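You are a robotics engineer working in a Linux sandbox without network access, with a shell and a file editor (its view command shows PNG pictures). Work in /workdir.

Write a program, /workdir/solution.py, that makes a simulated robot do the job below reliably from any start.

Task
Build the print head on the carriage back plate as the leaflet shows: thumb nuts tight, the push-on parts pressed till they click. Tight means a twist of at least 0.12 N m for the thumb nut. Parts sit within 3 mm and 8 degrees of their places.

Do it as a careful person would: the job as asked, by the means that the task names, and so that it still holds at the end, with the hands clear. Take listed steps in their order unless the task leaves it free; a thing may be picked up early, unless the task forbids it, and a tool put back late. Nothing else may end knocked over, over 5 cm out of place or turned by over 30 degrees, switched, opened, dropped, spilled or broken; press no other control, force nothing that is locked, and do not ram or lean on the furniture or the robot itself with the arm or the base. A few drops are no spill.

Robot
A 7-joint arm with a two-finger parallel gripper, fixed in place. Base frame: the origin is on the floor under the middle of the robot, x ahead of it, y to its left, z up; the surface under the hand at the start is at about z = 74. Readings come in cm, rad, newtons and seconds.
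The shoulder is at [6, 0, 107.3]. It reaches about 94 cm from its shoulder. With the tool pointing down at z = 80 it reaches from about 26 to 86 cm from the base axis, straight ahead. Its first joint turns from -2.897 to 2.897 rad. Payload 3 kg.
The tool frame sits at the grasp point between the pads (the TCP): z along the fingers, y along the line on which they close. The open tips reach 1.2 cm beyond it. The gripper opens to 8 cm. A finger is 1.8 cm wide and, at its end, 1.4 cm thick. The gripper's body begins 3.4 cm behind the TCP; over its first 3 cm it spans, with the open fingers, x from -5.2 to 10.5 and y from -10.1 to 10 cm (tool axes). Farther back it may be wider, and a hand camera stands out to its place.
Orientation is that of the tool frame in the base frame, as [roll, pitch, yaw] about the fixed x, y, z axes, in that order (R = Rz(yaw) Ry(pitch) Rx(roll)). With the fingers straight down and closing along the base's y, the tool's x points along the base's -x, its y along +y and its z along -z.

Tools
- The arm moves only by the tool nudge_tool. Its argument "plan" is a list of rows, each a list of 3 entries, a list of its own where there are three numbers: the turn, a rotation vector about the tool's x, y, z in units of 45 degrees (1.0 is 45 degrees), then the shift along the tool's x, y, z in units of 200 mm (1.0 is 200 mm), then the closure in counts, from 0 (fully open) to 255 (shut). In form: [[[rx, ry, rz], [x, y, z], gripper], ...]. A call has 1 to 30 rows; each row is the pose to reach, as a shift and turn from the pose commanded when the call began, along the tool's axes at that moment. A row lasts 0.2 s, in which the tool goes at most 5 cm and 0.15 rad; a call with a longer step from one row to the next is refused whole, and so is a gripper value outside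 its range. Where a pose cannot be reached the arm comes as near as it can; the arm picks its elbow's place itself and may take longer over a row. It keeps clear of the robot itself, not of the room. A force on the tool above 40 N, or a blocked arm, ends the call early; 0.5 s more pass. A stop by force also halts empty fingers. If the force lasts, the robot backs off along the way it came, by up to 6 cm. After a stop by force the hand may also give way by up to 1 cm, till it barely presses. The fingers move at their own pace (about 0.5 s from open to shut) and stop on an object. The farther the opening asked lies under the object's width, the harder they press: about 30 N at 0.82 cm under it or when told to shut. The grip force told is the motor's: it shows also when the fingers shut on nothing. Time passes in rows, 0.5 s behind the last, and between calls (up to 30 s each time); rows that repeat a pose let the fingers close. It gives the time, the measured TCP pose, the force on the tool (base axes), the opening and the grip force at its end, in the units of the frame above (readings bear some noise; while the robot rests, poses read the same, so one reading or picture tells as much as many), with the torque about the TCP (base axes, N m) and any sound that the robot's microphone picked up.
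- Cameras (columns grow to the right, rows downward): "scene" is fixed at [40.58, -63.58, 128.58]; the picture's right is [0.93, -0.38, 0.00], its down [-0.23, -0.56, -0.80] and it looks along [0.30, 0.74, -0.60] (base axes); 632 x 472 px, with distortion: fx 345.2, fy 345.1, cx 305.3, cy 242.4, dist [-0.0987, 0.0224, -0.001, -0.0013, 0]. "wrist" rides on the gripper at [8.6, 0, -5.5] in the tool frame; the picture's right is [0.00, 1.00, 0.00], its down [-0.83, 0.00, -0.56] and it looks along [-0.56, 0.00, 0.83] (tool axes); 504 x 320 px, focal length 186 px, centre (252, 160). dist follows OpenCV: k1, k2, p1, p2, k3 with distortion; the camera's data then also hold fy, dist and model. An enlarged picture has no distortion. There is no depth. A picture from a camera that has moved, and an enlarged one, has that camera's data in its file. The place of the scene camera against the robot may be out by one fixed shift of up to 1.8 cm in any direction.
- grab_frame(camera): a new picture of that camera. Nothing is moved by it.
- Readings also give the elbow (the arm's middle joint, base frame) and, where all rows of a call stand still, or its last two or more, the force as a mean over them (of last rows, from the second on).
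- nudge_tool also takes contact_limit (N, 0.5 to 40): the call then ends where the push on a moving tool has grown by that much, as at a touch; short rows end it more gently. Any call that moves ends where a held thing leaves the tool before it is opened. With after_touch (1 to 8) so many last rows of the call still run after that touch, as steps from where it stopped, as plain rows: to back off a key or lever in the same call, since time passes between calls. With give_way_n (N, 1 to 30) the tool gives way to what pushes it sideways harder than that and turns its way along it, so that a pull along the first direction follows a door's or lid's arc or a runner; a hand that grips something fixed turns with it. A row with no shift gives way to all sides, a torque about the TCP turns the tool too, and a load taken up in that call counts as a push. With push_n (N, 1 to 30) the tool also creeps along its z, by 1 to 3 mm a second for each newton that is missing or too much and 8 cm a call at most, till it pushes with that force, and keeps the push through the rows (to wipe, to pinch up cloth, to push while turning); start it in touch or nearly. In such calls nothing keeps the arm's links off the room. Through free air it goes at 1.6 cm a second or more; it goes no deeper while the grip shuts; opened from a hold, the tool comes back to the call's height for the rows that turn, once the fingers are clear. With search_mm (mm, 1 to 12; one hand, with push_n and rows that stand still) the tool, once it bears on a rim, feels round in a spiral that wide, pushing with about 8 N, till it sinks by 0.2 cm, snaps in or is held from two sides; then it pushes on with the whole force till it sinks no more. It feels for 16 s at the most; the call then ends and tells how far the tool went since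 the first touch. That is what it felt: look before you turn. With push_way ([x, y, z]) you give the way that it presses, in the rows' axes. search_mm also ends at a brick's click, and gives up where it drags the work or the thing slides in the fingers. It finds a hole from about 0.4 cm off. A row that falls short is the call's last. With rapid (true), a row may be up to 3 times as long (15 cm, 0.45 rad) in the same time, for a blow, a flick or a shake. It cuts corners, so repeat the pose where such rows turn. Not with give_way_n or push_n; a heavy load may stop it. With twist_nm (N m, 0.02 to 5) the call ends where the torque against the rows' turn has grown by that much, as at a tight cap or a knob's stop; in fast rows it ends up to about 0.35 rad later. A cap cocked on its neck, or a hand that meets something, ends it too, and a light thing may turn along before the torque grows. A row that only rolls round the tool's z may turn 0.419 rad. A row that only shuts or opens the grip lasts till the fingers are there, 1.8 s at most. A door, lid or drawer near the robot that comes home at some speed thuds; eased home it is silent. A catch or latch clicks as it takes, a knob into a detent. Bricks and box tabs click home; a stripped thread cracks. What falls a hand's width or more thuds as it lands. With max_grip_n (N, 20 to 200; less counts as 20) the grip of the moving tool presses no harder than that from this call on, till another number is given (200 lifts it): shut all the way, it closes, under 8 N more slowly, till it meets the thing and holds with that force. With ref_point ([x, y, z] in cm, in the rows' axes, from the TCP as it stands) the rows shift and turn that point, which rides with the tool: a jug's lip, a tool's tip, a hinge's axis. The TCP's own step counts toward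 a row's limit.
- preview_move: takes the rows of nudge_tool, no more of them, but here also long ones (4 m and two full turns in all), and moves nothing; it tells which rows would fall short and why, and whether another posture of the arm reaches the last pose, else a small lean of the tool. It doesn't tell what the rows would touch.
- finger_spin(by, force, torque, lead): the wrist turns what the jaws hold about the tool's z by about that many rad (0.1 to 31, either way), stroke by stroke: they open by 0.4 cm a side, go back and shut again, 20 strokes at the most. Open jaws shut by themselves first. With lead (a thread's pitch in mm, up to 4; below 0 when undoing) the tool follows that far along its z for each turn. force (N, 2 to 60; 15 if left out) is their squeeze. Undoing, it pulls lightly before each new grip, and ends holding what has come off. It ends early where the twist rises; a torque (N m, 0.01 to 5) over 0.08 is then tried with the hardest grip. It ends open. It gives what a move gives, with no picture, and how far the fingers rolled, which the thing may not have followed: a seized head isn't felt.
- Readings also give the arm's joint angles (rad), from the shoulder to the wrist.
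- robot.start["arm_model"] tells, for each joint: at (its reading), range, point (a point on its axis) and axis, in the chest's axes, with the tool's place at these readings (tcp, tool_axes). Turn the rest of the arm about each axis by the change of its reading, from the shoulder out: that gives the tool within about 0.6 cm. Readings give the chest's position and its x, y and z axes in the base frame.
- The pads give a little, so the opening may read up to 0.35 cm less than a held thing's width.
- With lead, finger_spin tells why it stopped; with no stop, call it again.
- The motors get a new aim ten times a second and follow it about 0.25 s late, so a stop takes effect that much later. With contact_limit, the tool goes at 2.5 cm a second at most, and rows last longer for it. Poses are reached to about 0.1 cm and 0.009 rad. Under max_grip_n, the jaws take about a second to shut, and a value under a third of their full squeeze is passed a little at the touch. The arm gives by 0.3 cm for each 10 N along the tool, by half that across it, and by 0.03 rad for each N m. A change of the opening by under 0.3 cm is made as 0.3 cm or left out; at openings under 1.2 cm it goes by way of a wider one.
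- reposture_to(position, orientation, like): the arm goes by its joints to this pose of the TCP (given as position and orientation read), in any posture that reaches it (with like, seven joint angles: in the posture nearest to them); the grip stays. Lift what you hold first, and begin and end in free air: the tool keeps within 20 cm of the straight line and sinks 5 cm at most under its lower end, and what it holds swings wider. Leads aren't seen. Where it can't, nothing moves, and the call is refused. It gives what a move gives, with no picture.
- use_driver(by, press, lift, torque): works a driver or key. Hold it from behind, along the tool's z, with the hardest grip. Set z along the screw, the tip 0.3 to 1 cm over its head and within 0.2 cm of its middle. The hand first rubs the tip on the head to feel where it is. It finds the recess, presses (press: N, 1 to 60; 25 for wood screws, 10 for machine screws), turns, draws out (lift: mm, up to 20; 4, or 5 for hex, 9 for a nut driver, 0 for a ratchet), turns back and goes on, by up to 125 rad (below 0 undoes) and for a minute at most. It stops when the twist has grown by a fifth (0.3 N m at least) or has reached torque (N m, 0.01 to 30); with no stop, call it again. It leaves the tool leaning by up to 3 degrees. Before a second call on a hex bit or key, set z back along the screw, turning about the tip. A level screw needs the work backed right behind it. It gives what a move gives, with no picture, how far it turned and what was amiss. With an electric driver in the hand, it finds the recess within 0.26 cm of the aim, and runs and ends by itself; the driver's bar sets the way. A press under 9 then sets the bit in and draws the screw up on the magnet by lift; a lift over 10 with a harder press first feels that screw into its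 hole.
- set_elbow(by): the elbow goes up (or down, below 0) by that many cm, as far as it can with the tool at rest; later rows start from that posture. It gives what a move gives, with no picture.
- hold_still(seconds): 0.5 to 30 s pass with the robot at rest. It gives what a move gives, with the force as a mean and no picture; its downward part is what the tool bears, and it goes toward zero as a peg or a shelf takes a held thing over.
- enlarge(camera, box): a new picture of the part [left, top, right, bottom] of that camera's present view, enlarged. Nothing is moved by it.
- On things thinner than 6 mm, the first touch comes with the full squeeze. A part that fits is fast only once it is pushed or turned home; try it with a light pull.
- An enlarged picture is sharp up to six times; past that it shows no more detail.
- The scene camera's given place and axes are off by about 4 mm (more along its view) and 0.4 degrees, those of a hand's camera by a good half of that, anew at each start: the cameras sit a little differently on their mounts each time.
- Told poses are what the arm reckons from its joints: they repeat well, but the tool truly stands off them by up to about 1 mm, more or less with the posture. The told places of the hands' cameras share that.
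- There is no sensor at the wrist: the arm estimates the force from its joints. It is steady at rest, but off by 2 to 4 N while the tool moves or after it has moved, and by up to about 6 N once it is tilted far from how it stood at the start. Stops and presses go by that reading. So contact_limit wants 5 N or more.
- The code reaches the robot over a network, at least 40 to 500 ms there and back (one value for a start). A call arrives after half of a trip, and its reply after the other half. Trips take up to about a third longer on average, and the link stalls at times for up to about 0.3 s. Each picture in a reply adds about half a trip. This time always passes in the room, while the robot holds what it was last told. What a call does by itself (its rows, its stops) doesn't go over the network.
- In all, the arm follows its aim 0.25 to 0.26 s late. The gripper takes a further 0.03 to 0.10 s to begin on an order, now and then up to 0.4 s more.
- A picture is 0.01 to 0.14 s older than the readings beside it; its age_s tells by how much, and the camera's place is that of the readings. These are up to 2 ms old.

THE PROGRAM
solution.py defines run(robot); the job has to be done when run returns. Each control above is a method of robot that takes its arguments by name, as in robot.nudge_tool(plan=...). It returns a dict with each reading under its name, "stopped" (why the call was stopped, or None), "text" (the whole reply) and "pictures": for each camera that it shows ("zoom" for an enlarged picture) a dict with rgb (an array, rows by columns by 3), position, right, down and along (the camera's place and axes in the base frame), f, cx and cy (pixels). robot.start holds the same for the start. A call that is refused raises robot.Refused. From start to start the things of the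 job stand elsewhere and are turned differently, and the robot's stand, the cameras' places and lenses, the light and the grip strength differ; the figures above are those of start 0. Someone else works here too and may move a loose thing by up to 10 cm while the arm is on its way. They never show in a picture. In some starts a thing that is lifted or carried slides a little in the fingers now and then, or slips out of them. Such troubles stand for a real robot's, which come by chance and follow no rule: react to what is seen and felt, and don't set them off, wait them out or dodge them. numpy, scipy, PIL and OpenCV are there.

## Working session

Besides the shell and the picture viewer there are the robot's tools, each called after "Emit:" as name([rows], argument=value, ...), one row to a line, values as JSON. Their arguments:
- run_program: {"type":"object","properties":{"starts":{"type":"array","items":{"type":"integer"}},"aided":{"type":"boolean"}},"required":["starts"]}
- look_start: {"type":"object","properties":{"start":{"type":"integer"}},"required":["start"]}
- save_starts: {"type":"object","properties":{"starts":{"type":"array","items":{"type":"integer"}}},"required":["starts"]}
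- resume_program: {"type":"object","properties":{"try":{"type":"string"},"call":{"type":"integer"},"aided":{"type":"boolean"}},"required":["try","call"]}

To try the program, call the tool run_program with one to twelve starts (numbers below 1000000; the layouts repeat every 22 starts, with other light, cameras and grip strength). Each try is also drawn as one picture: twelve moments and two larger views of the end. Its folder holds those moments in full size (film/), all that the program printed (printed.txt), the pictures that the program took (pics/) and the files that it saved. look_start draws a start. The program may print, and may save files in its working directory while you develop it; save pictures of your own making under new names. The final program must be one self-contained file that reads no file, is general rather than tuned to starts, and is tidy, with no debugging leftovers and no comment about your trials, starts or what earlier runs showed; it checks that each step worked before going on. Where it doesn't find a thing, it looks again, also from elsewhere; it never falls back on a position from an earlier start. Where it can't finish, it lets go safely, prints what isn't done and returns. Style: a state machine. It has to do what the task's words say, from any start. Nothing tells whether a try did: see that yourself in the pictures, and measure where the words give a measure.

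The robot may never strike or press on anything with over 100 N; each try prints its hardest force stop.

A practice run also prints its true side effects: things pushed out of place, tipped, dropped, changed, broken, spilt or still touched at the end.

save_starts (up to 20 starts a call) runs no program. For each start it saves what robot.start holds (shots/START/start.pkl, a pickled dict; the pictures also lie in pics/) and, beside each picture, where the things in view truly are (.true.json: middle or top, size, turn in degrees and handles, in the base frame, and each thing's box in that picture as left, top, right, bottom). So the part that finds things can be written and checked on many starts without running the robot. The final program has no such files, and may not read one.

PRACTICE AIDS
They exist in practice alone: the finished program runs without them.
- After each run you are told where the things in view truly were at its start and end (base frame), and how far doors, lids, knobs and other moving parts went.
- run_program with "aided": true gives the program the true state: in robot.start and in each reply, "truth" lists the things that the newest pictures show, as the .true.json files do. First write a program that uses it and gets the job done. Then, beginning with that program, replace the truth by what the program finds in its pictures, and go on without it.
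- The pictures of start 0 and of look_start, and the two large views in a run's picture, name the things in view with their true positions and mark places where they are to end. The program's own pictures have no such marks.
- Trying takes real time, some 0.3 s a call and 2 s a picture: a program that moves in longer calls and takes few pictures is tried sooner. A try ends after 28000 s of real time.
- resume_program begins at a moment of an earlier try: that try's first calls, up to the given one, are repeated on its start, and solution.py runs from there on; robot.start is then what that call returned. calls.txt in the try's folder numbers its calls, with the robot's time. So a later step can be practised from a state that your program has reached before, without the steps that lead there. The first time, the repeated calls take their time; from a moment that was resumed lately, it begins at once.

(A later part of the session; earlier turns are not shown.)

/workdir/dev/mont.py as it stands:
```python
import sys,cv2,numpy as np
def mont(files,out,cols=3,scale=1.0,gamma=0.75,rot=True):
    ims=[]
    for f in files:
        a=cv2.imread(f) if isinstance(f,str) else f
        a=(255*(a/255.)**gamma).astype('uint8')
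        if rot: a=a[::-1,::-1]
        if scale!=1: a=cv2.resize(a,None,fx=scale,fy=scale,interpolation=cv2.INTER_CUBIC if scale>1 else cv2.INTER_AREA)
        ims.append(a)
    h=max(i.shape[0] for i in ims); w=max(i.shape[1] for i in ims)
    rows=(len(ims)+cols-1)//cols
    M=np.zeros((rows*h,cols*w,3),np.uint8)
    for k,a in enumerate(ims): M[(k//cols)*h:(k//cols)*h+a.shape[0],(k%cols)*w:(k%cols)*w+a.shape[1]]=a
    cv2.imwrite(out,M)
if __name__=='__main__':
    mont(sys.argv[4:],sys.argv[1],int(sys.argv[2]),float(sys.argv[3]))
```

```bash
cd /workdir && cat src/e_find.py src/d_fit.py
```

```text
# ----------------------------------------------------------------------------------------------
# Finding things on the bench
# ----------------------------------------------------------------------------------------------

# How far a fit may stray from what is expected: the shift along x, y and z and the turn about them
LYING = (0.5, 0.5, 0.02, 0.002, 0.002, 0.2)
ANYHOW = (0.5, 0.5, 0.5, 0.3, 0.3, 0.3)
IN_HOLDER = (0.12, 0.12, 0.03, 0.001, 0.001, 0.008)
AS_TAKEN = (0.05, 0.05, 0.03, 0.003, 0.004, 0.005)
IN_FINGERS = (0.3, 0.08, 0.2, 0.005, 0.05, 0.01)
ON_SEAT = (0.03, 0.03, 0.3, 0.02, 0.02, 0.03)


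@lru_cache(maxsize=4)
def tints_of(picture):
    """Lightness, redness and blueness of each pixel, as logarithms, against those of the bench's wood."""
    red, green, blue = np.moveaxis(np.log(cv2.GaussianBlur(picture.rgb.astype(np.float32), (0, 0), 0.8) + 8), 2, 0)
    tints = np.dstack([green, red - green, blue - green])
    wood = np.array([np.median(green), 0.16, -0.3])
    for tolerance in (0.22, 0.12, 0.08):
        near = np.linalg.norm((tints - wood) * (0.15, 1, 1), axis=2) < tolerance
        if near.any():
            wood = np.median(tints[near], axis=0)
    return tints - wood.astype(np.float32)


def jig_guesses(picture):
    """Poses of grey rectangles of about the jig's size."""
    cell = 0.25
    corner = picture.camera[:2, 3] - 60
    grid = corner + cell * np.dstack(np.mgrid[:480, :480][::-1])
    pixels = picture.project(np.dstack([grid, np.full(grid.shape[:2], TABLE + 0.5)]))
    tints = sample(tints_of(picture), pixels)
    grey = picture.inside(pixels) & (tints[..., 2] > 0.17) & (np.abs(tints[..., 1] + 0.15) < 0.2)
    grey = cv2.morphologyEx(ndimage.binary_fill_holes(grey).astype(np.uint8), cv2.MORPH_OPEN, disc(3 / cell))
    for contour in cv2.findContours(grey, cv2.RETR_EXTERNAL, cv2.CHAIN_APPROX_NONE)[0]:
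        centre, (length, width), degrees = cv2.minAreaRect(contour)
        if length < width:
            length, width, degrees = width, length, degrees + 90
        if abs(length * cell - 17.6) < 3 and abs(width * cell - 10.4) < 2.5:
            yield pose((*(corner + cell * np.array(centre)), TABLE), Z * math.radians(degrees))


def fit_pose(pictures, shape, frame, spreads=(1, 1, 0.05, 0.002, 0.002, 0.3), reaches=(10, 7, 5, 3, 2, 2)):
    """Fits a thing that stands still; the spreads are those of its shift and turn in the base frame."""
    backs = [inverse(picture.camera) for picture in pictures]
    sights = [(picture, shape) for picture in pictures]
    fit = fit_edges(sights, lambda state: [back @ nudged(frame, state) for back in backs], spreads, reaches=reaches)
    fit.frame = nudged(frame, fit.state)
    return fit


# Least and most lightness, redness and blueness of each paint
PAINTS = {
    "orange": ((-1.4, 0.22, -1.3), (0.5, 0.8, -0.08)),
    "red": ((-2.2, 0.5, -0.08), (0.1, 2.0, 0.7)),
    "teal": ((-1.6, -2.0, 0.1), (0.6, -0.42, 0.56)),
    "green": ((-1.6, -2.0, -0.6), (0.6, -0.42, 0.14)),
    "blue": ((-2.0, -2.0, 0.5), (0.4, -0.28, 2.0)),
    "yellow": ((-1.4, -0.2, -4.0), (0.9, 0.3, -0.4)),
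    "brass": ((-1.4, -0.2, -1.3), (1.2, 0.25, -0.2)),
    "black": ((-4.0, -0.36, -0.05), (-0.65, 0.25, 0.7)),
    "steel": ((-0.7, -0.32, 0.09), (1.2, 0.04, 0.5)),
}
GOLDEN = ("yellow", "brass")


def grown(mask, radius):
    return cv2.dilate(mask.astype(np.uint8), disc(radius)) > 0


def fill(mask, picture, corners, value):
    pixels = np.clip(picture.project(corners), -9999, 9999)
    cv2.fillConvexPoly(mask, cv2.convexHull(pixels.round().astype(np.int32)), value)


def silhouette(picture, thing, paint=None):
    mask = np.zeros(picture.size[::-1], np.uint8)
    for corners, _, own in thing.kind.shape.solids:
        if paint in (None, own):
            fill(mask, picture, apply(thing.frame, corners), 1)
    return mask > 0


def covered(picture, things, paint=None):
    """Where the things show in the picture, or where they show the paint."""
    mask = np.zeros(picture.size[::-1], np.uint8)
    solids = [(apply(thing.frame, corners), own) for thing in things for corners, _, own in thing.kind.shape.solids]
    for corners, own in sorted(solids, key=lambda solid: solid[0][:, 2].max()):
        fill(mask, picture, corners, int(paint in (None, own)))
    return grown(mask, 3)


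def painted(picture, paint):
    low, high = PAINTS[paint]
    tints = tints_of(picture)
    return ((tints > low) & (tints < high)).all(axis=2)


def patch_map(picture, mask, kind):
    """How clearly the mask has a patch of about the size of the kind's painted body at each pixel, and its radius."""
    distance = norm(picture.onto_level(picture.size / 2, TABLE) - picture.camera[:3, 3])
    radius = math.sqrt(np.ptp(kind.painted[:, :2], axis=0).prod() / math.pi) * picture.focal / distance
    shrink = min(1.0, 6 / radius)
    small = cv2.resize(mask.astype(np.float32), None, fx=shrink, fy=shrink, interpolation=cv2.INTER_AREA)
    widths = np.array([0.6, 1.5]) * radius * shrink
    core, around = (cv2.GaussianBlur(small, (0, 0), width, borderType=cv2.BORDER_CONSTANT) for width in widths)
    return cv2.resize(core - around, mask.shape[::-1], interpolation=cv2.INTER_CUBIC), radius


def peaks(values, reach, least):
    """The indices of the values that are the largest within reach, the highest first."""
    found = np.argwhere((values > least) & (values == ndimage.maximum_filter(values, 2 * round(reach) + 1)))
    return found[np.argsort(-values[tuple(found.T)])]


def search(picture, shape, frames, reach, step, spreads):
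    """The best fit of the shape within reach, sideways, of any of the frames."""
    back = inverse(picture.camera)
    offsets = lattice(step, (reach, reach, 0))
    scores = np.array([picture.match(shape, back @ frame, offsets @ back[:3, :3].T, 0.7 * step) for frame in frames])
    best = np.argsort(-scores.max(axis=1))[:3]
    starts = [shift(*offsets[scores[index].argmax()]) @ frames[index] for index in best]
    pixels = max(3.0, 1.5 * step * picture.focal / norm((back @ frames[0])[:3, 3]))
    fits = [fit_pose([picture], shape, start, spreads, (*np.geomspace(pixels, 2, 4), 2)) for start in starts]
    return max(fits, key=lambda fit: fit.share)


def fit_jig(picture, guess):
    """The jig's best fit near the guess, which may be out by half a turn."""
    fits = []
    for half in (0, math.pi):
        frames = [guess @ turn(Z, half + angle) @ shift(y=-0.5) for angle in (-0.05, 0, 0.05)]
        fits.append(search(picture, JIG_SHAPE, frames, 1.5, 0.25, (1, 1, 0.3, 0.002, 0.002, 0.2)))
    return max(fits, key=lambda fit: fit.share)


def identify(picture, kind, pixel, rests):
    """The kind's best fit to the patch at the pixel; in doubt it is taken to be upright."""
    reach = 0.3 * kind.radius + 0.3
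    step = max(0.1, reach / 6)
    fits = []
    for rest in rests:
        period = kind.period if abs(rest[2, 2]) > 0.9 else FULL_TURN
        count = max(1, math.ceil(period * kind.radius / step / 2))
        spot = picture.onto_level(pixel, TABLE + apply(rest, kind.patch)[2])
        turned = [turn(Z, period * index / count) @ rest for index in range(count)]
        frames = [shift(*(spot - apply(frame, kind.patch))) @ frame for frame in turned]
        fits.append(search(picture, kind.shape, frames, reach, step, LYING))
    return max(fits, key=lambda fit: fit.evidence + 0.02 * sum(fit.counts) * (fit is fits[0] and fit.evidence > 0))


def fit_held(picture, shape, expected, reach, angles):
    """The held part's pose in the tool's frame: about as expected, or slid and turned between the pads."""
    back = inverse(picture.camera) @ picture.tool
    offsets = lattice(0.06, (reach, 0, reach))
    holds = [turn(Y, angle) @ expected for angle in angles]
    scores = np.array([picture.match(shape, back @ hold, offsets @ back[:3, :3].T, 0.05) for hold in holds])
    angle, offset = np.unravel_index((scores - 0.05 * np.linalg.norm(offsets, axis=1)).argmax(), scores.shape)

    def fit_from(start, spreads, reaches):
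        fit = fit_edges([(picture, shape)], lambda state: [back @ nudged(start, state)], spreads, reaches=reaches)
        return replace(fit, frame=nudged(start, fit.state))

    unmoved = fit_from(expected, AS_TAKEN, (5, 4, 3, 2, 2))
    slid = fit_from(shift(*offsets[offset]) @ holds[angle], IN_FINGERS, (8, 6, 4, 3, 2, 2))
    return max(unmoved, slid, key=lambda fit: fit.share)


def bare_wood(picture):
    tints = tints_of(picture)
    return (np.hypot(tints[..., 1], tints[..., 2]) < 0.11 + 0.08 * np.abs(tints[..., 0])) & (tints[..., 0] > -1.2)


def judge(picture, thing, paint, clear):
    """Weighs a sighting by its edges, its paint and its clear surroundings; a large part beats what shows within it."""
    kind = thing.kind
    scale = picture.focal / norm(thing.middle - picture.camera[:3, 3])
    seen = picture.inside(picture.project(thing.corners), 0.4 * scale).mean()
    thing.merit, thing.sure = 0.0, False
    if thing.share > 0.56 and seen >= (0.7 if kind.radius > 4 else 1):
        whole = silhouette(picture, thing)
        ring = grown(whole, 0.6 * scale) & ~grown(whole, 0.2 * scale)
        inside = paint[silhouette(picture, thing, kind.paint)].mean()
        outside, around = paint[ring].mean(), clear[ring].mean()
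        if inside > 0.25 and outside < 0.25 and around > 0.5:
            thing.merit = thing.share + min(inside, 0.4) + around + 0.5 * math.log(kind.radius)
            thing.sure = thing.share > max(0.65, 1.1 - inside) and around > 0.92


def detect(picture, known=(), tumbled=()):
    """The parts on the bench besides the known ones, and the doubtful ones; tumbled kinds may lie in any way."""
    wood, taken = bare_wood(picture), covered(picture, known)
    sightings = []
    for kind in KINDS:
        paint = painted(picture, kind.paint) & ~taken
        clearness, radius = patch_map(picture, ndimage.binary_fill_holes(paint) & ~taken, kind)
        for row, column in peaks(clearness, 0.8 * radius, 0.16):
            around = picture.onto_level((column, row), TABLE + 1) + (kind.radius + 0.6) * Shape.spokes(Z, 24)
            clear = wood | taken
            if taken[row, column] or sample(clear.astype(np.float32), picture.project(around)[None]).mean() < 0.4:
                continue
            fit = identify(picture, kind, (column, row), kind.rests if kind in tumbled else kind.rests[:1])
            thing = Thing(kind, fit.frame, fit.share)
            judge(picture, thing, paint, clear)
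            sightings.append(thing)
            if thing.sure:
                taken = taken | covered(picture, [thing])
    found = []
    for thing in sorted(sightings, key=lambda thing: -thing.merit):
        if thing.merit > 0 and covered(picture, found)[silhouette(picture, thing)].mean() < 0.4:
            found.append(thing)
    return found, [thing for thing in sightings if thing not in found]


def traces(picture, kind, known):
    """Patches of the kind's paint that no known thing explains; on the grey holder, any strange edges."""
    holder, *others = known
    scale = picture.focal / norm(picture.onto_level(picture.size / 2, TABLE + 2) - picture.camera[:3, 3])
    found = ndimage.binary_fill_holes(painted(picture, kind.paint))
    for paint in GOLDEN if kind.paint in GOLDEN else (kind.paint,):
        found &= ~covered(picture, known, paint)
    if kind.paint in ("steel", "black"):
        explained = grown(covered(picture, others), 0.1 * scale).astype(np.uint8)
        for pixel in picture.visible_edges(HOLDER.shape, inverse(picture.camera) @ holder.frame, -9)[1]:
            cv2.circle(explained, pixel.round().astype(int).tolist(), round(0.48 * scale), 1, -1)
        strange = grown((np.max(picture.edge_maps, axis=0) > 0.55) & (explained == 0), 0.15 * scale)
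        found = np.where(covered(picture, known, "grey"), strange, found)
    too_wide = ndimage.distance_transform_edt(found) > 1.4 * kind.radius * scale
    return found & (ndimage.distance_transform_edt(~too_wide) > 1.6 * kind.radius * scale) if too_wide.any() else found


def likely_places(pictures, kind, known, middle):
    """Points, at any height, where the pictures agree on a patch that may be a part of the kind."""
    step = 0.3
    across = np.arange(-16, 16, step)
    axes = [middle[0] + across, middle[1] + across, TABLE + np.arange(0.3, 11, step)]
    points = np.stack(np.meshgrid(*axes, indexing="ij"), axis=-1)
    total, count = np.zeros(points.shape[:3]), np.zeros(points.shape[:3])
    for picture in pictures:
        clearness, _ = patch_map(picture, traces(picture, kind, known), kind)
        pixels = picture.project(points.reshape(-1, len(axes[2]), 3))
        inside = picture.inside(pixels).reshape(total.shape)
        total += inside * np.sqrt(sample(clearness, pixels).clip(min=0)).reshape(total.shape)
        count += inside
    return [points[tuple(index)] for index in peaks(total / (count + 1), kind.radius / step, 0.17)]


def centre_of(pictures, masks, place, radius):
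    """The point near the place on which the masks of all pictures are centred."""
    for _ in range(4):
        normal, right_side = 0.01 * np.eye(3), 0.01 * place
        for picture, mask in zip(pictures, masks):
            eye, pixels = picture.camera[:3, 3], np.argwhere(mask)[:, ::-1]
            reach = 1.3 * radius * picture.focal / norm(place - eye)
            near = np.linalg.norm(pixels - picture.project(place), axis=1) < reach
            if near.any():
                ray = unit(picture.onto_level(pixels[near].mean(axis=0), TABLE) - eye)
                across = np.eye(3) - np.outer(ray, ray)
                normal, right_side = normal + across, right_side + across @ eye
        place = np.maximum(np.linalg.solve(normal, right_side), (-math.inf, -math.inf, TABLE + 0.4))
    return place


def fit_anyhow(pictures, kind, place, attitude):
    """The kind's best fit at the place in any pose that is not too far from the attitude of the given frame."""
    step = min(0.5, 1.2 / kind.radius)
    turns = [rotvec for rotvec in lattice(step, [5 * step] * 3) if norm(rotvec) < 5.2 * step]
    reach = 0.15 * kind.radius + 0.3
    offsets = lattice(reach / 2, [reach] * 3)
    backs = [inverse(picture.camera) for picture in pictures]
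    blockers = [picture.blockers for picture in pictures]
    starts = []
    for picture in pictures:
        picture.blockers = []
    for rotvec in turns:
        frame = pose(rotvec=rotvec) @ attitude
        frame = shift(*(place - apply(frame, kind.patch))) @ frame
        scores = sum(
            picture.match(kind.shape, back @ frame, offsets @ back[:3, :3].T, 0.4 * reach)
            for picture, back in zip(pictures, backs)
        )
        starts.append((scores.max() - 0.01 * norm(rotvec), shift(*offsets[scores.argmax()]) @ frame))
    for picture, own in zip(pictures, blockers):
        picture.blockers = own
    starts = sorted(starts, key=lambda start: -start[0])[:20]
    fits = [fit_pose(pictures, kind.shape, frame, ANYHOW, (14, 11, 8, 6, 4, 3, 2, 2)) for _, frame in starts]
    fit = max(fits, key=lambda fit: fit.evidence - 0.01 * sum(fit.counts) * angle_between(attitude, fit.frame))
    # Fins and rings also fit one place further on, so the neighbouring places are tried too.
    for axis, side in product((Z, X, Y), SIDES) if kind.radius > 2 else ():
        other = fit_pose(pictures, kind.shape, fit.frame @ shift(*0.3 * side * axis), ANYHOW, (7, 5, 4, 3, 2, 2))
        fit = max(fit, other, key=lambda fit: fit.evidence)
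    return Thing(kind, kind.most_upright(fit.frame), fit.share)

# ----------------------------------------------------------------------------------------------
# Pictures, and fitting shapes to the edges in them
# ----------------------------------------------------------------------------------------------

WEAKEST_EDGE = 2.5
PIXEL_SPREAD = 1.5
DIRECTIONS = 8


def disc(radius):
    size = 2 * round(radius) + 1
    return cv2.getStructuringElement(cv2.MORPH_ELLIPSE, (size, size))


def lattice(step, reaches):
    """Points at even steps that reach so far from zero along x, y and z."""
    axes = [step * np.arange(-round(reach / step), round(reach / step) + 1) for reach in reaches]
    return np.stack(np.meshgrid(*axes), axis=-1).reshape(-1, 3)


def camera_pose(data):
    left, _, right = np.linalg.svd(np.array([data["right"], data["down"], data["along"]]).T)
    frame = pose(data["position"])
    frame[:3, :3] = left @ right
    return frame


def sample(image, pixels):
    pixels = np.asarray(pixels, np.float32)
    return cv2.remap(image, pixels[..., 0], pixels[..., 1], cv2.INTER_LINEAR, borderMode=cv2.BORDER_REPLICATE)


class Picture:
    """A picture of the hand camera; blockers are (shape, camera_from_shape) of things known to be in view."""

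    def __init__(self, data, tool, mount, blockers=()):
        self.rgb = np.asarray(data["rgb"])
        self.focal = data["f"]
        self.centre = np.array([data["cx"], data["cy"]]) - 0.5
        self.size = np.array(self.rgb.shape[1::-1])
        self.tool = tool
        self.camera = tool @ mount
        self.blockers = list(blockers)
        self._spread_maps = {}

    @cached_property
    def gradients(self):
        tone = cv2.GaussianBlur(np.sqrt(self.rgb.astype(np.float32) + 8), (0, 0), 1.0)
        slopes = [cv2.Sobel(tone, cv2.CV_32F, dx, 1 - dx, scale=1 / 8) for dx in (1, 0)]
        grain = np.median(np.linalg.norm(slopes[0], axis=2)) + 0.004
        return [slope / grain for slope in slopes]

    @cached_property
    def edge_maps(self):
        """For each of some directions, how sure it is that an edge runs across it: from 0 to 1 for each pixel."""
        right, down = self.gradients
        xx, xy, yy = ((first * second).sum(axis=2) for first, second in ((right, right), (right, down), (down, down)))
        maps = []
        for angle in np.arange(DIRECTIONS) * math.pi / DIRECTIONS:
            cos, sin = math.cos(angle), math.sin(angle)
            across = np.abs(cos * cos * xx + 2 * cos * sin * xy + sin * sin * yy)
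            strength = np.maximum(np.sqrt(across) - 1.2 * np.sqrt(np.abs(xx + yy - across)) - 1.5, 0)
            maps.append(strength / (strength + 4))
        return maps

    def match(self, shape, frame, offsets, tolerance):
        """How well the shape's edges lie on the picture's, if camera_from_shape is shifted by each of the offsets."""
        points, _, normals = self.visible_edges(shape, frame, margin=-40)
        if len(points) < 10:
            return np.zeros(len(offsets))
        every = slice(None, None, math.ceil(len(points) / 160))
        radius = int(np.clip(round(tolerance * self.focal / frame[2, 3]), 1, 20))
        if radius not in self._spread_maps:
            spread = [cv2.GaussianBlur(cv2.dilate(one, disc(radius)), (0, 0), radius / 2) for one in self.edge_maps]
            self._spread_maps[radius] = np.pad(spread, ((0, 0), (1, 1), (1, 1)), constant_values=0.2)
        angles = np.arctan2(normals[every, 1], normals[every, 0])
        directions = np.round(angles * DIRECTIONS / math.pi).astype(int) % DIRECTIONS
        moved = (apply(frame, points[every]) + offsets[:, None]).astype(np.float32)
        columns, rows = np.moveaxis(np.clip(self.pixels(moved) + 1.5, 0, self.size + 1).astype(int), 2, 0)
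        return self._spread_maps[radius][directions, rows, columns].mean(axis=1)

    def pixels(self, points):
        """Pixels of points that are given in the camera's frame."""
        return self.centre + self.focal * points[..., :2] / np.maximum(points[..., 2:], 0.1)

    def project(self, points):
        return self.pixels(apply(inverse(self.camera), points))

    def inside(self, pixels, margin=0):
        return ((pixels >= margin) & (pixels <= self.size - 1 - margin)).all(axis=-1)

    def onto_level(self, pixels, height):
        """Where the rays through the pixels meet a level plane."""
        flat = (np.asarray(pixels, float) - self.centre) / self.focal
        rays = np.concatenate([flat, np.ones_like(flat[..., :1])], axis=-1) @ self.camera[:3, :3].T
        return self.camera[:3, 3] + rays * (height - self.camera[2, 3]) / np.minimum(rays[..., 2:], -1e-3)

    def visible_edges(self, shape, frame, margin=3):
        """The shape's edge points in view, with their pixels and normals; frame is camera_from_shape."""
        eye = inverse(frame)[:3, 3]
        points, tangents = shape.edges_from(eye)
        pixels = self.pixels(apply(frame, points))
        along = self.pixels(apply(frame, points + 0.01 * tangents)) - pixels
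        keep = self.inside(pixels, margin) & (np.linalg.norm(along, axis=1) > 0.002 * self.focal / norm(eye))
        keep[keep] = ~shape.hides(points[keep], eye)
        for blocker, place in self.blockers:
            back = inverse(place)
            keep[keep] = ~blocker.hides(apply(back @ frame, points[keep]), back[:3, 3], blocker.margin)
        return points[keep], pixels[keep], unit(along[keep])[:, ::-1] * (1, -1)

    def edge_strength(self, pixels, normals):
        """How much the picture changes across the given directions and not along them, in units of its grain."""
        right, down = (sample(slope, pixels) for slope in self.gradients)
        nx, ny = normals[..., :1], normals[..., 1:]
        across = np.linalg.norm(right * nx + down * ny, axis=-1)
        return np.maximum(across - 0.6 * np.linalg.norm(down * nx - right * ny, axis=-1), 0)

    def nearest_edges(self, pixels, normals, reach):
        """Offset along each normal to the likeliest edge within reach, and the weight that it deserves."""
        steps = np.arange(-math.ceil(reach) - 1, math.ceil(reach) + 2, dtype=np.float32)
        strength = self.edge_strength(pixels[:, None] + steps[:, None] * normals[:, None], normals[:, None])
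        before, middle, after = strength[:, :-2], strength[:, 1:-1], strength[:, 2:]
        peaks = (middle >= before) & (middle > after) & (middle > WEAKEST_EDGE)
        score = peaks * np.sqrt(np.minimum(middle, 40)) * np.exp(-((steps[1:-1] / reach) ** 2))
        rows, best = np.arange(len(pixels)), score.argmax(axis=1)
        before, middle, after = before[rows, best], middle[rows, best], after[rows, best]
        offsets = steps[1:-1][best] + 0.5 * (after - before) / np.maximum(2 * middle - before - after, 1e-6)
        found = peaks[rows, best]
        return np.where(found, offsets, 0), found * middle**2 / (middle**2 + (2 * WEAKEST_EDGE) ** 2)


@dataclass
class Fit:
    state: np.ndarray
    spread: np.ndarray
    shares: list
    counts: list
    frame: np.ndarray = None

    @property
    def share(self):
        """The part of all edge points in view that lie on an edge of their picture."""
        return float(np.dot(self.shares, self.counts) / max(sum(self.counts), 1))

    @property
    def evidence(self):
        """Speaks for a fit that explains many edges over one that has few of them to miss."""
        return (self.share - 0.55) * (sum(self.counts) if self.share > 0.55 else 1)


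def fit_edges(sights, frames_of, spreads, start=None, reaches=(10, 7, 5, 3, 2, 2)):
    """Finds the state that lays each (picture, shape) of sights on its edges.

    frames_of(state) gives camera_from_shape for each sight; spreads tell how far from zero the state is expected.
    """
    spreads = np.asarray(spreads, float)
    state = np.zeros(len(spreads)) if start is None else np.array(start, float)
    for reach in reaches:
        matches = []
        for (picture, shape), frame in zip(sights, frames_of(state)):
            points, pixels, normals = picture.visible_edges(shape, frame)
            offsets, weights = picture.nearest_edges(pixels, normals, reach) if len(points) else (np.zeros(0),) * 2
            matches.append((points, normals, (pixels * normals).sum(axis=1) + offsets, weights))

        def misfits(trial):
            return [
                (picture.pixels(apply(frame, points)) * normals).sum(axis=1) - goals
                for (picture, _), frame, (points, normals, goals, _) in zip(sights, frames_of(trial), matches)
            ]

        misfit = np.concatenate(misfits(state))
        trust = np.concatenate([match[3] for match in matches])
        changes = [np.concatenate(misfits(state + probe)) - misfit for probe in np.eye(len(state)) * 1e-4]
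        slopes = np.stack(changes, axis=1) / 1e-4
        step = np.zeros(len(state))
        for scale in (0.7, 0.5, 0.35, 0.3):
            weights = trust / (1 + ((misfit + slopes @ step) / (scale * reach)) ** 2) ** 2 / PIXEL_SPREAD**2
            normal = slopes.T @ (slopes * weights[:, None]) + np.diag(spreads**-2)
            step = -np.linalg.solve(normal, slopes.T @ (weights * misfit) + state / spreads**2)
        state = state + step
    hits = [(np.abs(misfit) < 1.2) & (match[3] > 0) for misfit, match in zip(misfits(state), matches)]
    shares = [float(hit.mean()) if len(hit) else 0.0 for hit in hits]
    return Fit(state, np.sqrt(np.diag(np.linalg.inv(normal))), shares, [len(hit) for hit in hits])
```

```bash
cd /workdir && sed -n 25,75p runs/044_start227/log.txt | cut -c1-260; ls runs/044_start227 | head -40
```

```text
64 base back plate 0.92 [64.00] [-.03 -.05 -.00 -.000 -.000 -.000] #12
64 CHECK spacer 0.90 [73.00] [.04 -.09 .14 -.004 -.001 .000] #13
-- call 48 real 108
64 approach spacer [51.83 53.05 74.50] seat [.00 .00 1.00] 5.76 0.00 0 1.40
76 close look 0.87 [.04 -.01 -.00 .000 .000 .000] #14
82 reached 0.01 62.38 [.01 .02 -.03 .001 .003 .001]  
84 gripped 1.08 29.40 [.04 -.01 -.02 -.002 -.001 -.000]
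94 held 1.00 [.02 -.00 .01 .000 -.000 .000] [.03 .02 .00] #15
94 base back plate 0.92 [50.00] [.01 .07 -.00 .000 .000 -.000] #16
97 over [.04 .01 .04 .001 -.002 .004]
103 lower -0.01 of 4.02 [.01 .02 -.01 .001 -.002 .004] [-.10 -2.30 7.90]  
108 base back plate 0.80 [64.00] [-.02 -.07 -.00 -.000 .000 .000] #17
108 CHECK spacer 0.92 [66.00] [-.03 .00 .02 .001 .002 .000] #18
-- call 62 real 349
108 approach spacer [24.38 58.79 74.50] seat [.00 .00 1.00] 3.40 0.00 0 1.40
118 close look 0.84 [-.09 .11 -.00 .000 -.000 .000] #19
126 reached -0.02 53.94 [-.03 -.05 -.03 .003 .001 .000]  
127 gripped 1.05 30.30 [-.01 -.06 -.02 .003 .001 .000]
132 ! stopped in row 13: the held thing left the tool; the commanded pose is now the measured one
132 LOST spacer [32.46 56.51 81.34] rel [-5.60 -2.55 7.35] from [24.29 58.90 75.42]  row 13: the held thing left the tool
135 base back plate 0.98 [64.00] [.05 .03 -.00 -.000 -.000 .000] #20
135 CHECK spacer 0.16 [69.00] [.10 .05 1.90 -.001 -.000 .000] #21
144 base back plate 0.86 [64.00] [-.01 .01 .00 .000 .000 -.001] #22
144 CHECK spacer 0.13 [84.00] [-.00 -.00 2.87 .000 -.000 -.000] #23
155 scan [32.49 56.56 75.49] [] [('spacer', [58.0, 67.0], 1.0)] #24
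174 scan [30.37 52.03 75.49] [] [] #25
200 gone spacer [32.37 66.22 74.50] 0.43
200 scan [34.61 61.09 75.49] [('spacer', [32.2, 66.4, 74.5], 0.86)] [('spacer', [39.0, 86.0], 0.54)] #26
-- call 81 real 1275
200 approach spacer [32.17 66.40 74.50] seat [-.00 .00 1.00] 4.45 0.00 0 1.00
237 close look 0.83 [.02 -.01 -.00 -.000 -.000 .000] #27
254 reached -0.02 63.57 [.05 -.01 -.09 -.000 -.002 -.004]  
255 gripped 1.05 30.10 [.05 -.01 -.06 -.000 -.002 -.004]
266 held 1.00 [.01 -.01 .00 -.000 -.000 -.000] [.03 .02 .00] #28
266 base back plate 0.88 [77.00] [.01 .02 -.00 -.000 -.000 .003] #29
283 over [.03 -.02 -.04 -.003 -.003 .000]
289 lower 0.98 of 4.02 [-.01 .01 .98 .002 .002 -.001] [.50 -.50 4.10]  row 18: touch
294 base back plate 0.66 [64.00] [-.03 -.02 -.00 -.000 -.000 .000] #30
294 CHECK spacer 0.74 [72.00] [.02 -.10 1.07 .006 .014 .000] #31
311 push touch [.04 .13 .99 .002 .004 -.001]  row 14: touch
318 push 14 [.04 .13 .95 .003 .004 -.001] [2.30 -.90 6.40]  
323 base back plate 0.66 [64.00] [.03 .02 -.00 -.000 -.000 .001] #32
323 CHECK spacer 0.71 [73.00] [.02 -.10 1.06 .005 .016 -.000] #33
339 push touch [.05 .14 1.01 -.005 -.002 -.000]  row 14: touch
347 push 14 [.06 .14 .95 .002 -.002 -.001] [-.40 .00 6.90]  
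352 base back plate 0.69 [64.00] [.01 .05 -.00 -.000 -.000 -.000] #34
352 CHECK spacer 0.79 [72.00] [.02 -.10 1.06 .006 .017 .000] #35
359 push touch [.09 .05 .97 -.002 -.002 -.001]  row 14: touch
364 push 14 [.05 .08 .95 -.000 -.002 -.001] [-.10 -2.00 6.10]  
369 base back plate 0.64 [64.00] [.01 -.01 -.00 -.000 -.000 .000] #36
369 CHECK spacer 0.65 [72.00] [.02 -.05 .98 .004 .016 .000] #37
calls.txt
film
film.png
log.txt
map.png
n000.jpg
n000.pkl
n001.jpg
n001.pkl
n002.jpg
n002.pkl
n003.jpg
n003.pkl
n004.jpg
n004.pkl
n005.jpg
n005.pkl
n006.jpg
n006.pkl
n007.jpg
n007.pkl
n008.jpg
n008.pkl
n009.jpg
n009.pkl
n010.jpg
n010.pkl
n011.jpg
n011.pkl
n012.jpg
n012.pkl
n013.jpg
n013.pkl
n014.jpg
n014.pkl
n015.jpg
n015.pkl
n016.jpg
n016.pkl
n017.jpg
```

```bash
cd /workdir && python3 dev/mont.py /tmp/m227.png 3 1.0 runs/044_start227/n018.jpg runs/044_start227/n021.jpg runs/044_start227/n023.jpg runs/044_start227/n029.jpg runs/044_start227/n031.jpg runs/044_start227/n024.jpg
```

```text
(no output)
```

View /tmp/m227.png

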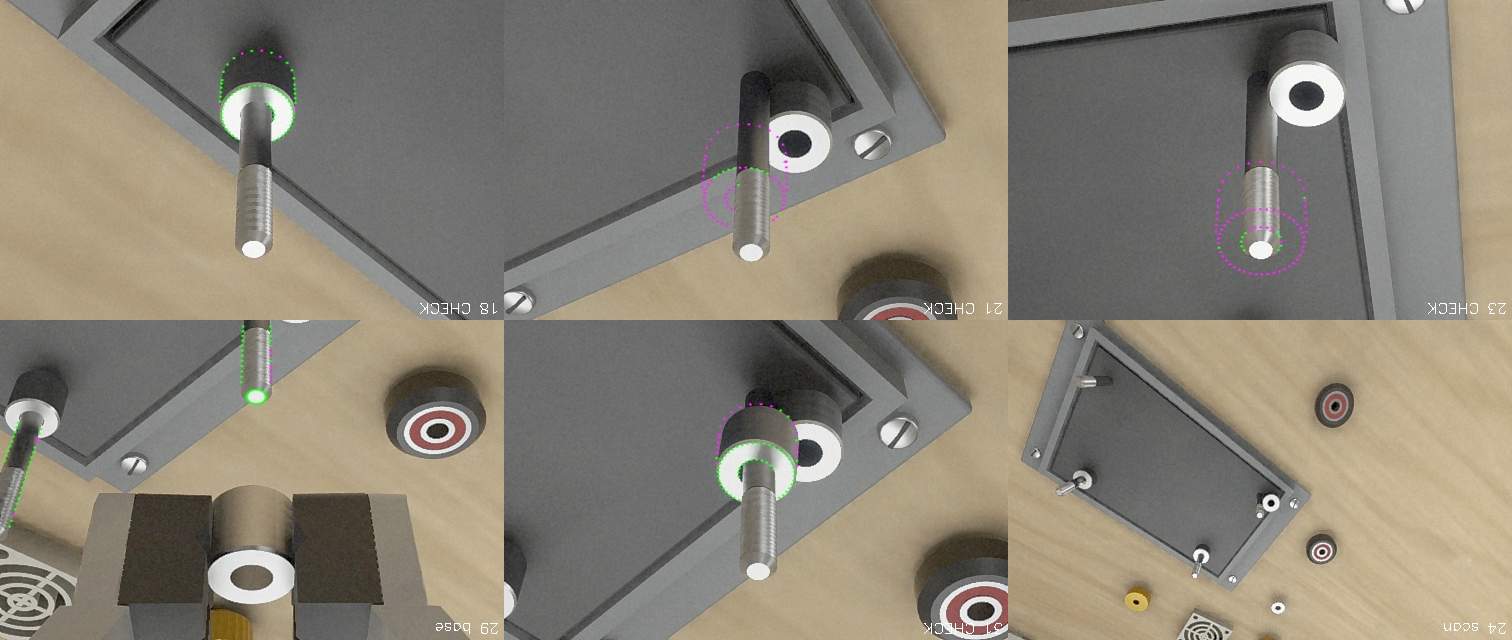

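```bash
cd /workdir && grep -E "LOST|back off|gone|examine|likely|no room|lies otherwise|survey|drag|nudge|approach" runs/044_start227/log.txt | cut -c1-230 | tail -40; tail -3 runs/044_start227/printed.txt
```

```text
1687 examine spacer [71.86 61.78 84.50] 0.57 1.00 [70.09 62.20 85.10] [.69 .71 .13] 84.44 #347 #348 #349
1694 examine spacer [66.16 57.58 74.60] 0.40 0.19 [65.85 57.86 73.67] [.00 -.75 .66] 72.92 #350 #351 #352
1704 likely spacer [57.00 66.40 75.20 50.10 73.60 75.20 49.20 75.40 74.30 59.10 65.20 74.30 64.20 68.20 84.50]
1711 examine spacer [56.95 66.45 75.20] 0.83 0.98 [57.08 66.84 74.87] [-.38 .65 .65] 74.12 #356 #357 #358
1711 approach spacer [57.08 66.84 74.87] shift [-.38 .65 .65] -2.35 0.14 0 -0.14
1738 likely spacer [54.90 53.80 78.50 57.00 52.30 74.60 55.80 53.20 76.70 57.30 52.30 80.90 58.20 51.70 79.70]
1749 examine spacer [54.88 53.84 78.50] 0.32 0.06 [54.34 52.86 78.41] [.35 .94 .00] 77.80 #363 #364 #365
1763 examine spacer [56.98 52.34 74.60] 0.24 0.05 [57.59 51.95 73.95] [-.96 -.14 .25] 73.26 #366 #367 #368
1777 examine spacer [55.78 53.24 76.70] 0.70 0.11 [55.70 52.30 75.38] [-.23 -.87 .43] 74.65 #369 #370 #371
1790 likely spacer []
1801 likely spacer [57.70 52.20 80.60 58.60 51.60 79.40 61.00 71.10 84.80 52.00 78.60 78.50 51.40 77.40 80.00]
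1812 examine spacer [57.73 52.18 80.60] 0.31 0.08 [57.74 51.21 80.00] [.32 -.85 .41] 79.26 #378 #379 #380
1826 examine spacer [58.63 51.58 79.40] 0.25 0.06 [58.77 50.85 77.78] [-.84 .44 .32] 77.07 #381 #382 #383
1835 examine spacer [61.03 71.08 84.80] 0.64 0.00 [61.10 71.46 85.12] [-.56 .05 .83] 84.39 #384 #385 #386
1847 likely spacer [56.00 53.10 76.70 57.20 52.20 74.30 54.80 54.00 78.80 58.70 51.30 79.10 59.60 50.70 77.90]
1858 examine spacer [59.56 50.68 77.90] 0.40 0.06 [59.41 50.71 76.69] [-.28 -.95 .09] 76.05 #390 #391 #392
1872 examine spacer [60.46 50.68 74.30] 0.79 0.01 [59.46 50.75 74.28] [-.99 -.16 .02] 73.68 #393 #394 #395
1886 examine spacer [59.56 51.28 75.80] 0.46 0.02 [59.45 50.73 76.25] [.99 -.17 .01] 75.65 #396 #397 #398
1898 likely spacer [48.00 73.30 78.20 56.70 66.10 75.80 50.10 73.60 74.90 49.20 75.40 74.30 64.20 68.20 84.50]
1903 examine spacer [47.95 73.35 78.20] 0.79 0.70 [49.06 72.51 76.29] [-.69 .35 .64] 75.54 #402 #403 #404
1903 approach spacer [49.06 72.51 76.29] shift [-.69 .35 .64] 0.80 -0.28 0 1.40
1917 likely spacer [56.50 66.40 75.80 62.50 61.90 74.30 59.20 61.90 78.20 59.20 63.40 76.40 57.10 63.70 78.50]
1922 examine spacer [56.46 66.41 75.80] 0.63 1.00 [57.22 66.67 74.86] [-.69 -.29 .66] 74.10 #409 #410 #411
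1922 approach spacer [57.22 66.67 74.86] shift [-.69 -.29 .66] 0.80 -0.38 0 0.00
1936 likely spacer [57.70 52.20 80.60 58.60 51.60 79.40 67.30 65.10 84.80 70.90 61.50 84.80 52.00 78.30 78.80]
1946 examine spacer [57.72 52.17 80.60] 0.35 0.08 [57.76 51.13 80.07] [-.78 -.51 .38] 79.35 #416 #417 #418
1960 examine spacer [58.62 51.57 79.40] 0.37 0.07 [58.44 50.93 79.10] [-.83 -.55 .12] 78.47 #419 #420 #421
1970 examine spacer [67.32 65.07 84.80] 0.57 0.12 [68.44 66.59 84.17] [.18 -.58 .79] 83.44 #422 #423 #424
1982 likely spacer []
1994 likely spacer [70.90 59.10 83.90 73.00 59.40 82.40 56.80 52.50 74.90 55.60 53.40 77.30 54.40 54.30 79.70]
2000 examine spacer [70.93 59.08 83.90] 0.44 0.38 [70.53 58.07 86.13] [-.33 -.46 .82] 85.40 #431 #432 #433
2007 examine spacer [73.03 59.38 82.40] 0.27 0.03 [73.27 59.98 82.71] [.93 .19 .31] 82.01 #434 #435 #436
2018 examine spacer [56.83 52.48 74.90] 1.00 0.03 [57.17 51.92 74.81] [.98 .16 .08] 74.18 #437 #438 #439
2031 likely spacer [59.30 51.00 78.50 58.40 51.60 79.70 57.50 52.20 80.90 71.30 61.50 84.80 59.00 67.50 83.90]
2042 examine spacer [59.26 50.98 78.50] 0.30 0.06 [59.33 50.69 76.88] [.88 -.16 .45] 76.15 #443 #444 #445
2052 examine spacer [71.26 61.48 84.80] 0.51 0.06 [70.89 61.38 85.40] [.28 -.55 .78] 84.66 #446 #447 #448
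2058 examine spacer [58.96 67.48 83.90] 0.81 0.00 [58.55 67.34 84.63] [.47 .58 .66] 83.88 #449 #450 #451
2069 likely spacer [57.00 66.40 75.20 49.80 73.00 76.10 33.90 72.70 78.20 63.60 67.90 84.80 41.40 79.90 77.60]
2074 examine spacer [56.95 66.45 75.20] 0.59 1.00 [57.52 67.00 74.33] [.77 .06 .63] 73.58 #455 #456 #457
2082 examine spacer [49.75 73.05 76.10] 0.72 0.78 [49.97 72.99 75.01] [-.30 -.66 .68] 74.26 #458 #459 #460
Stopping: the spacer could not be fitted
Not fitted: spacer, wheel, wheel, wheel, wheel, front plate, thumb nut, thumb nut, thumb nut, thumb nut, hot end, clamp, yellow duct, green duct, shroud, fan, guard
done 3 real 7367 cpu 982
```

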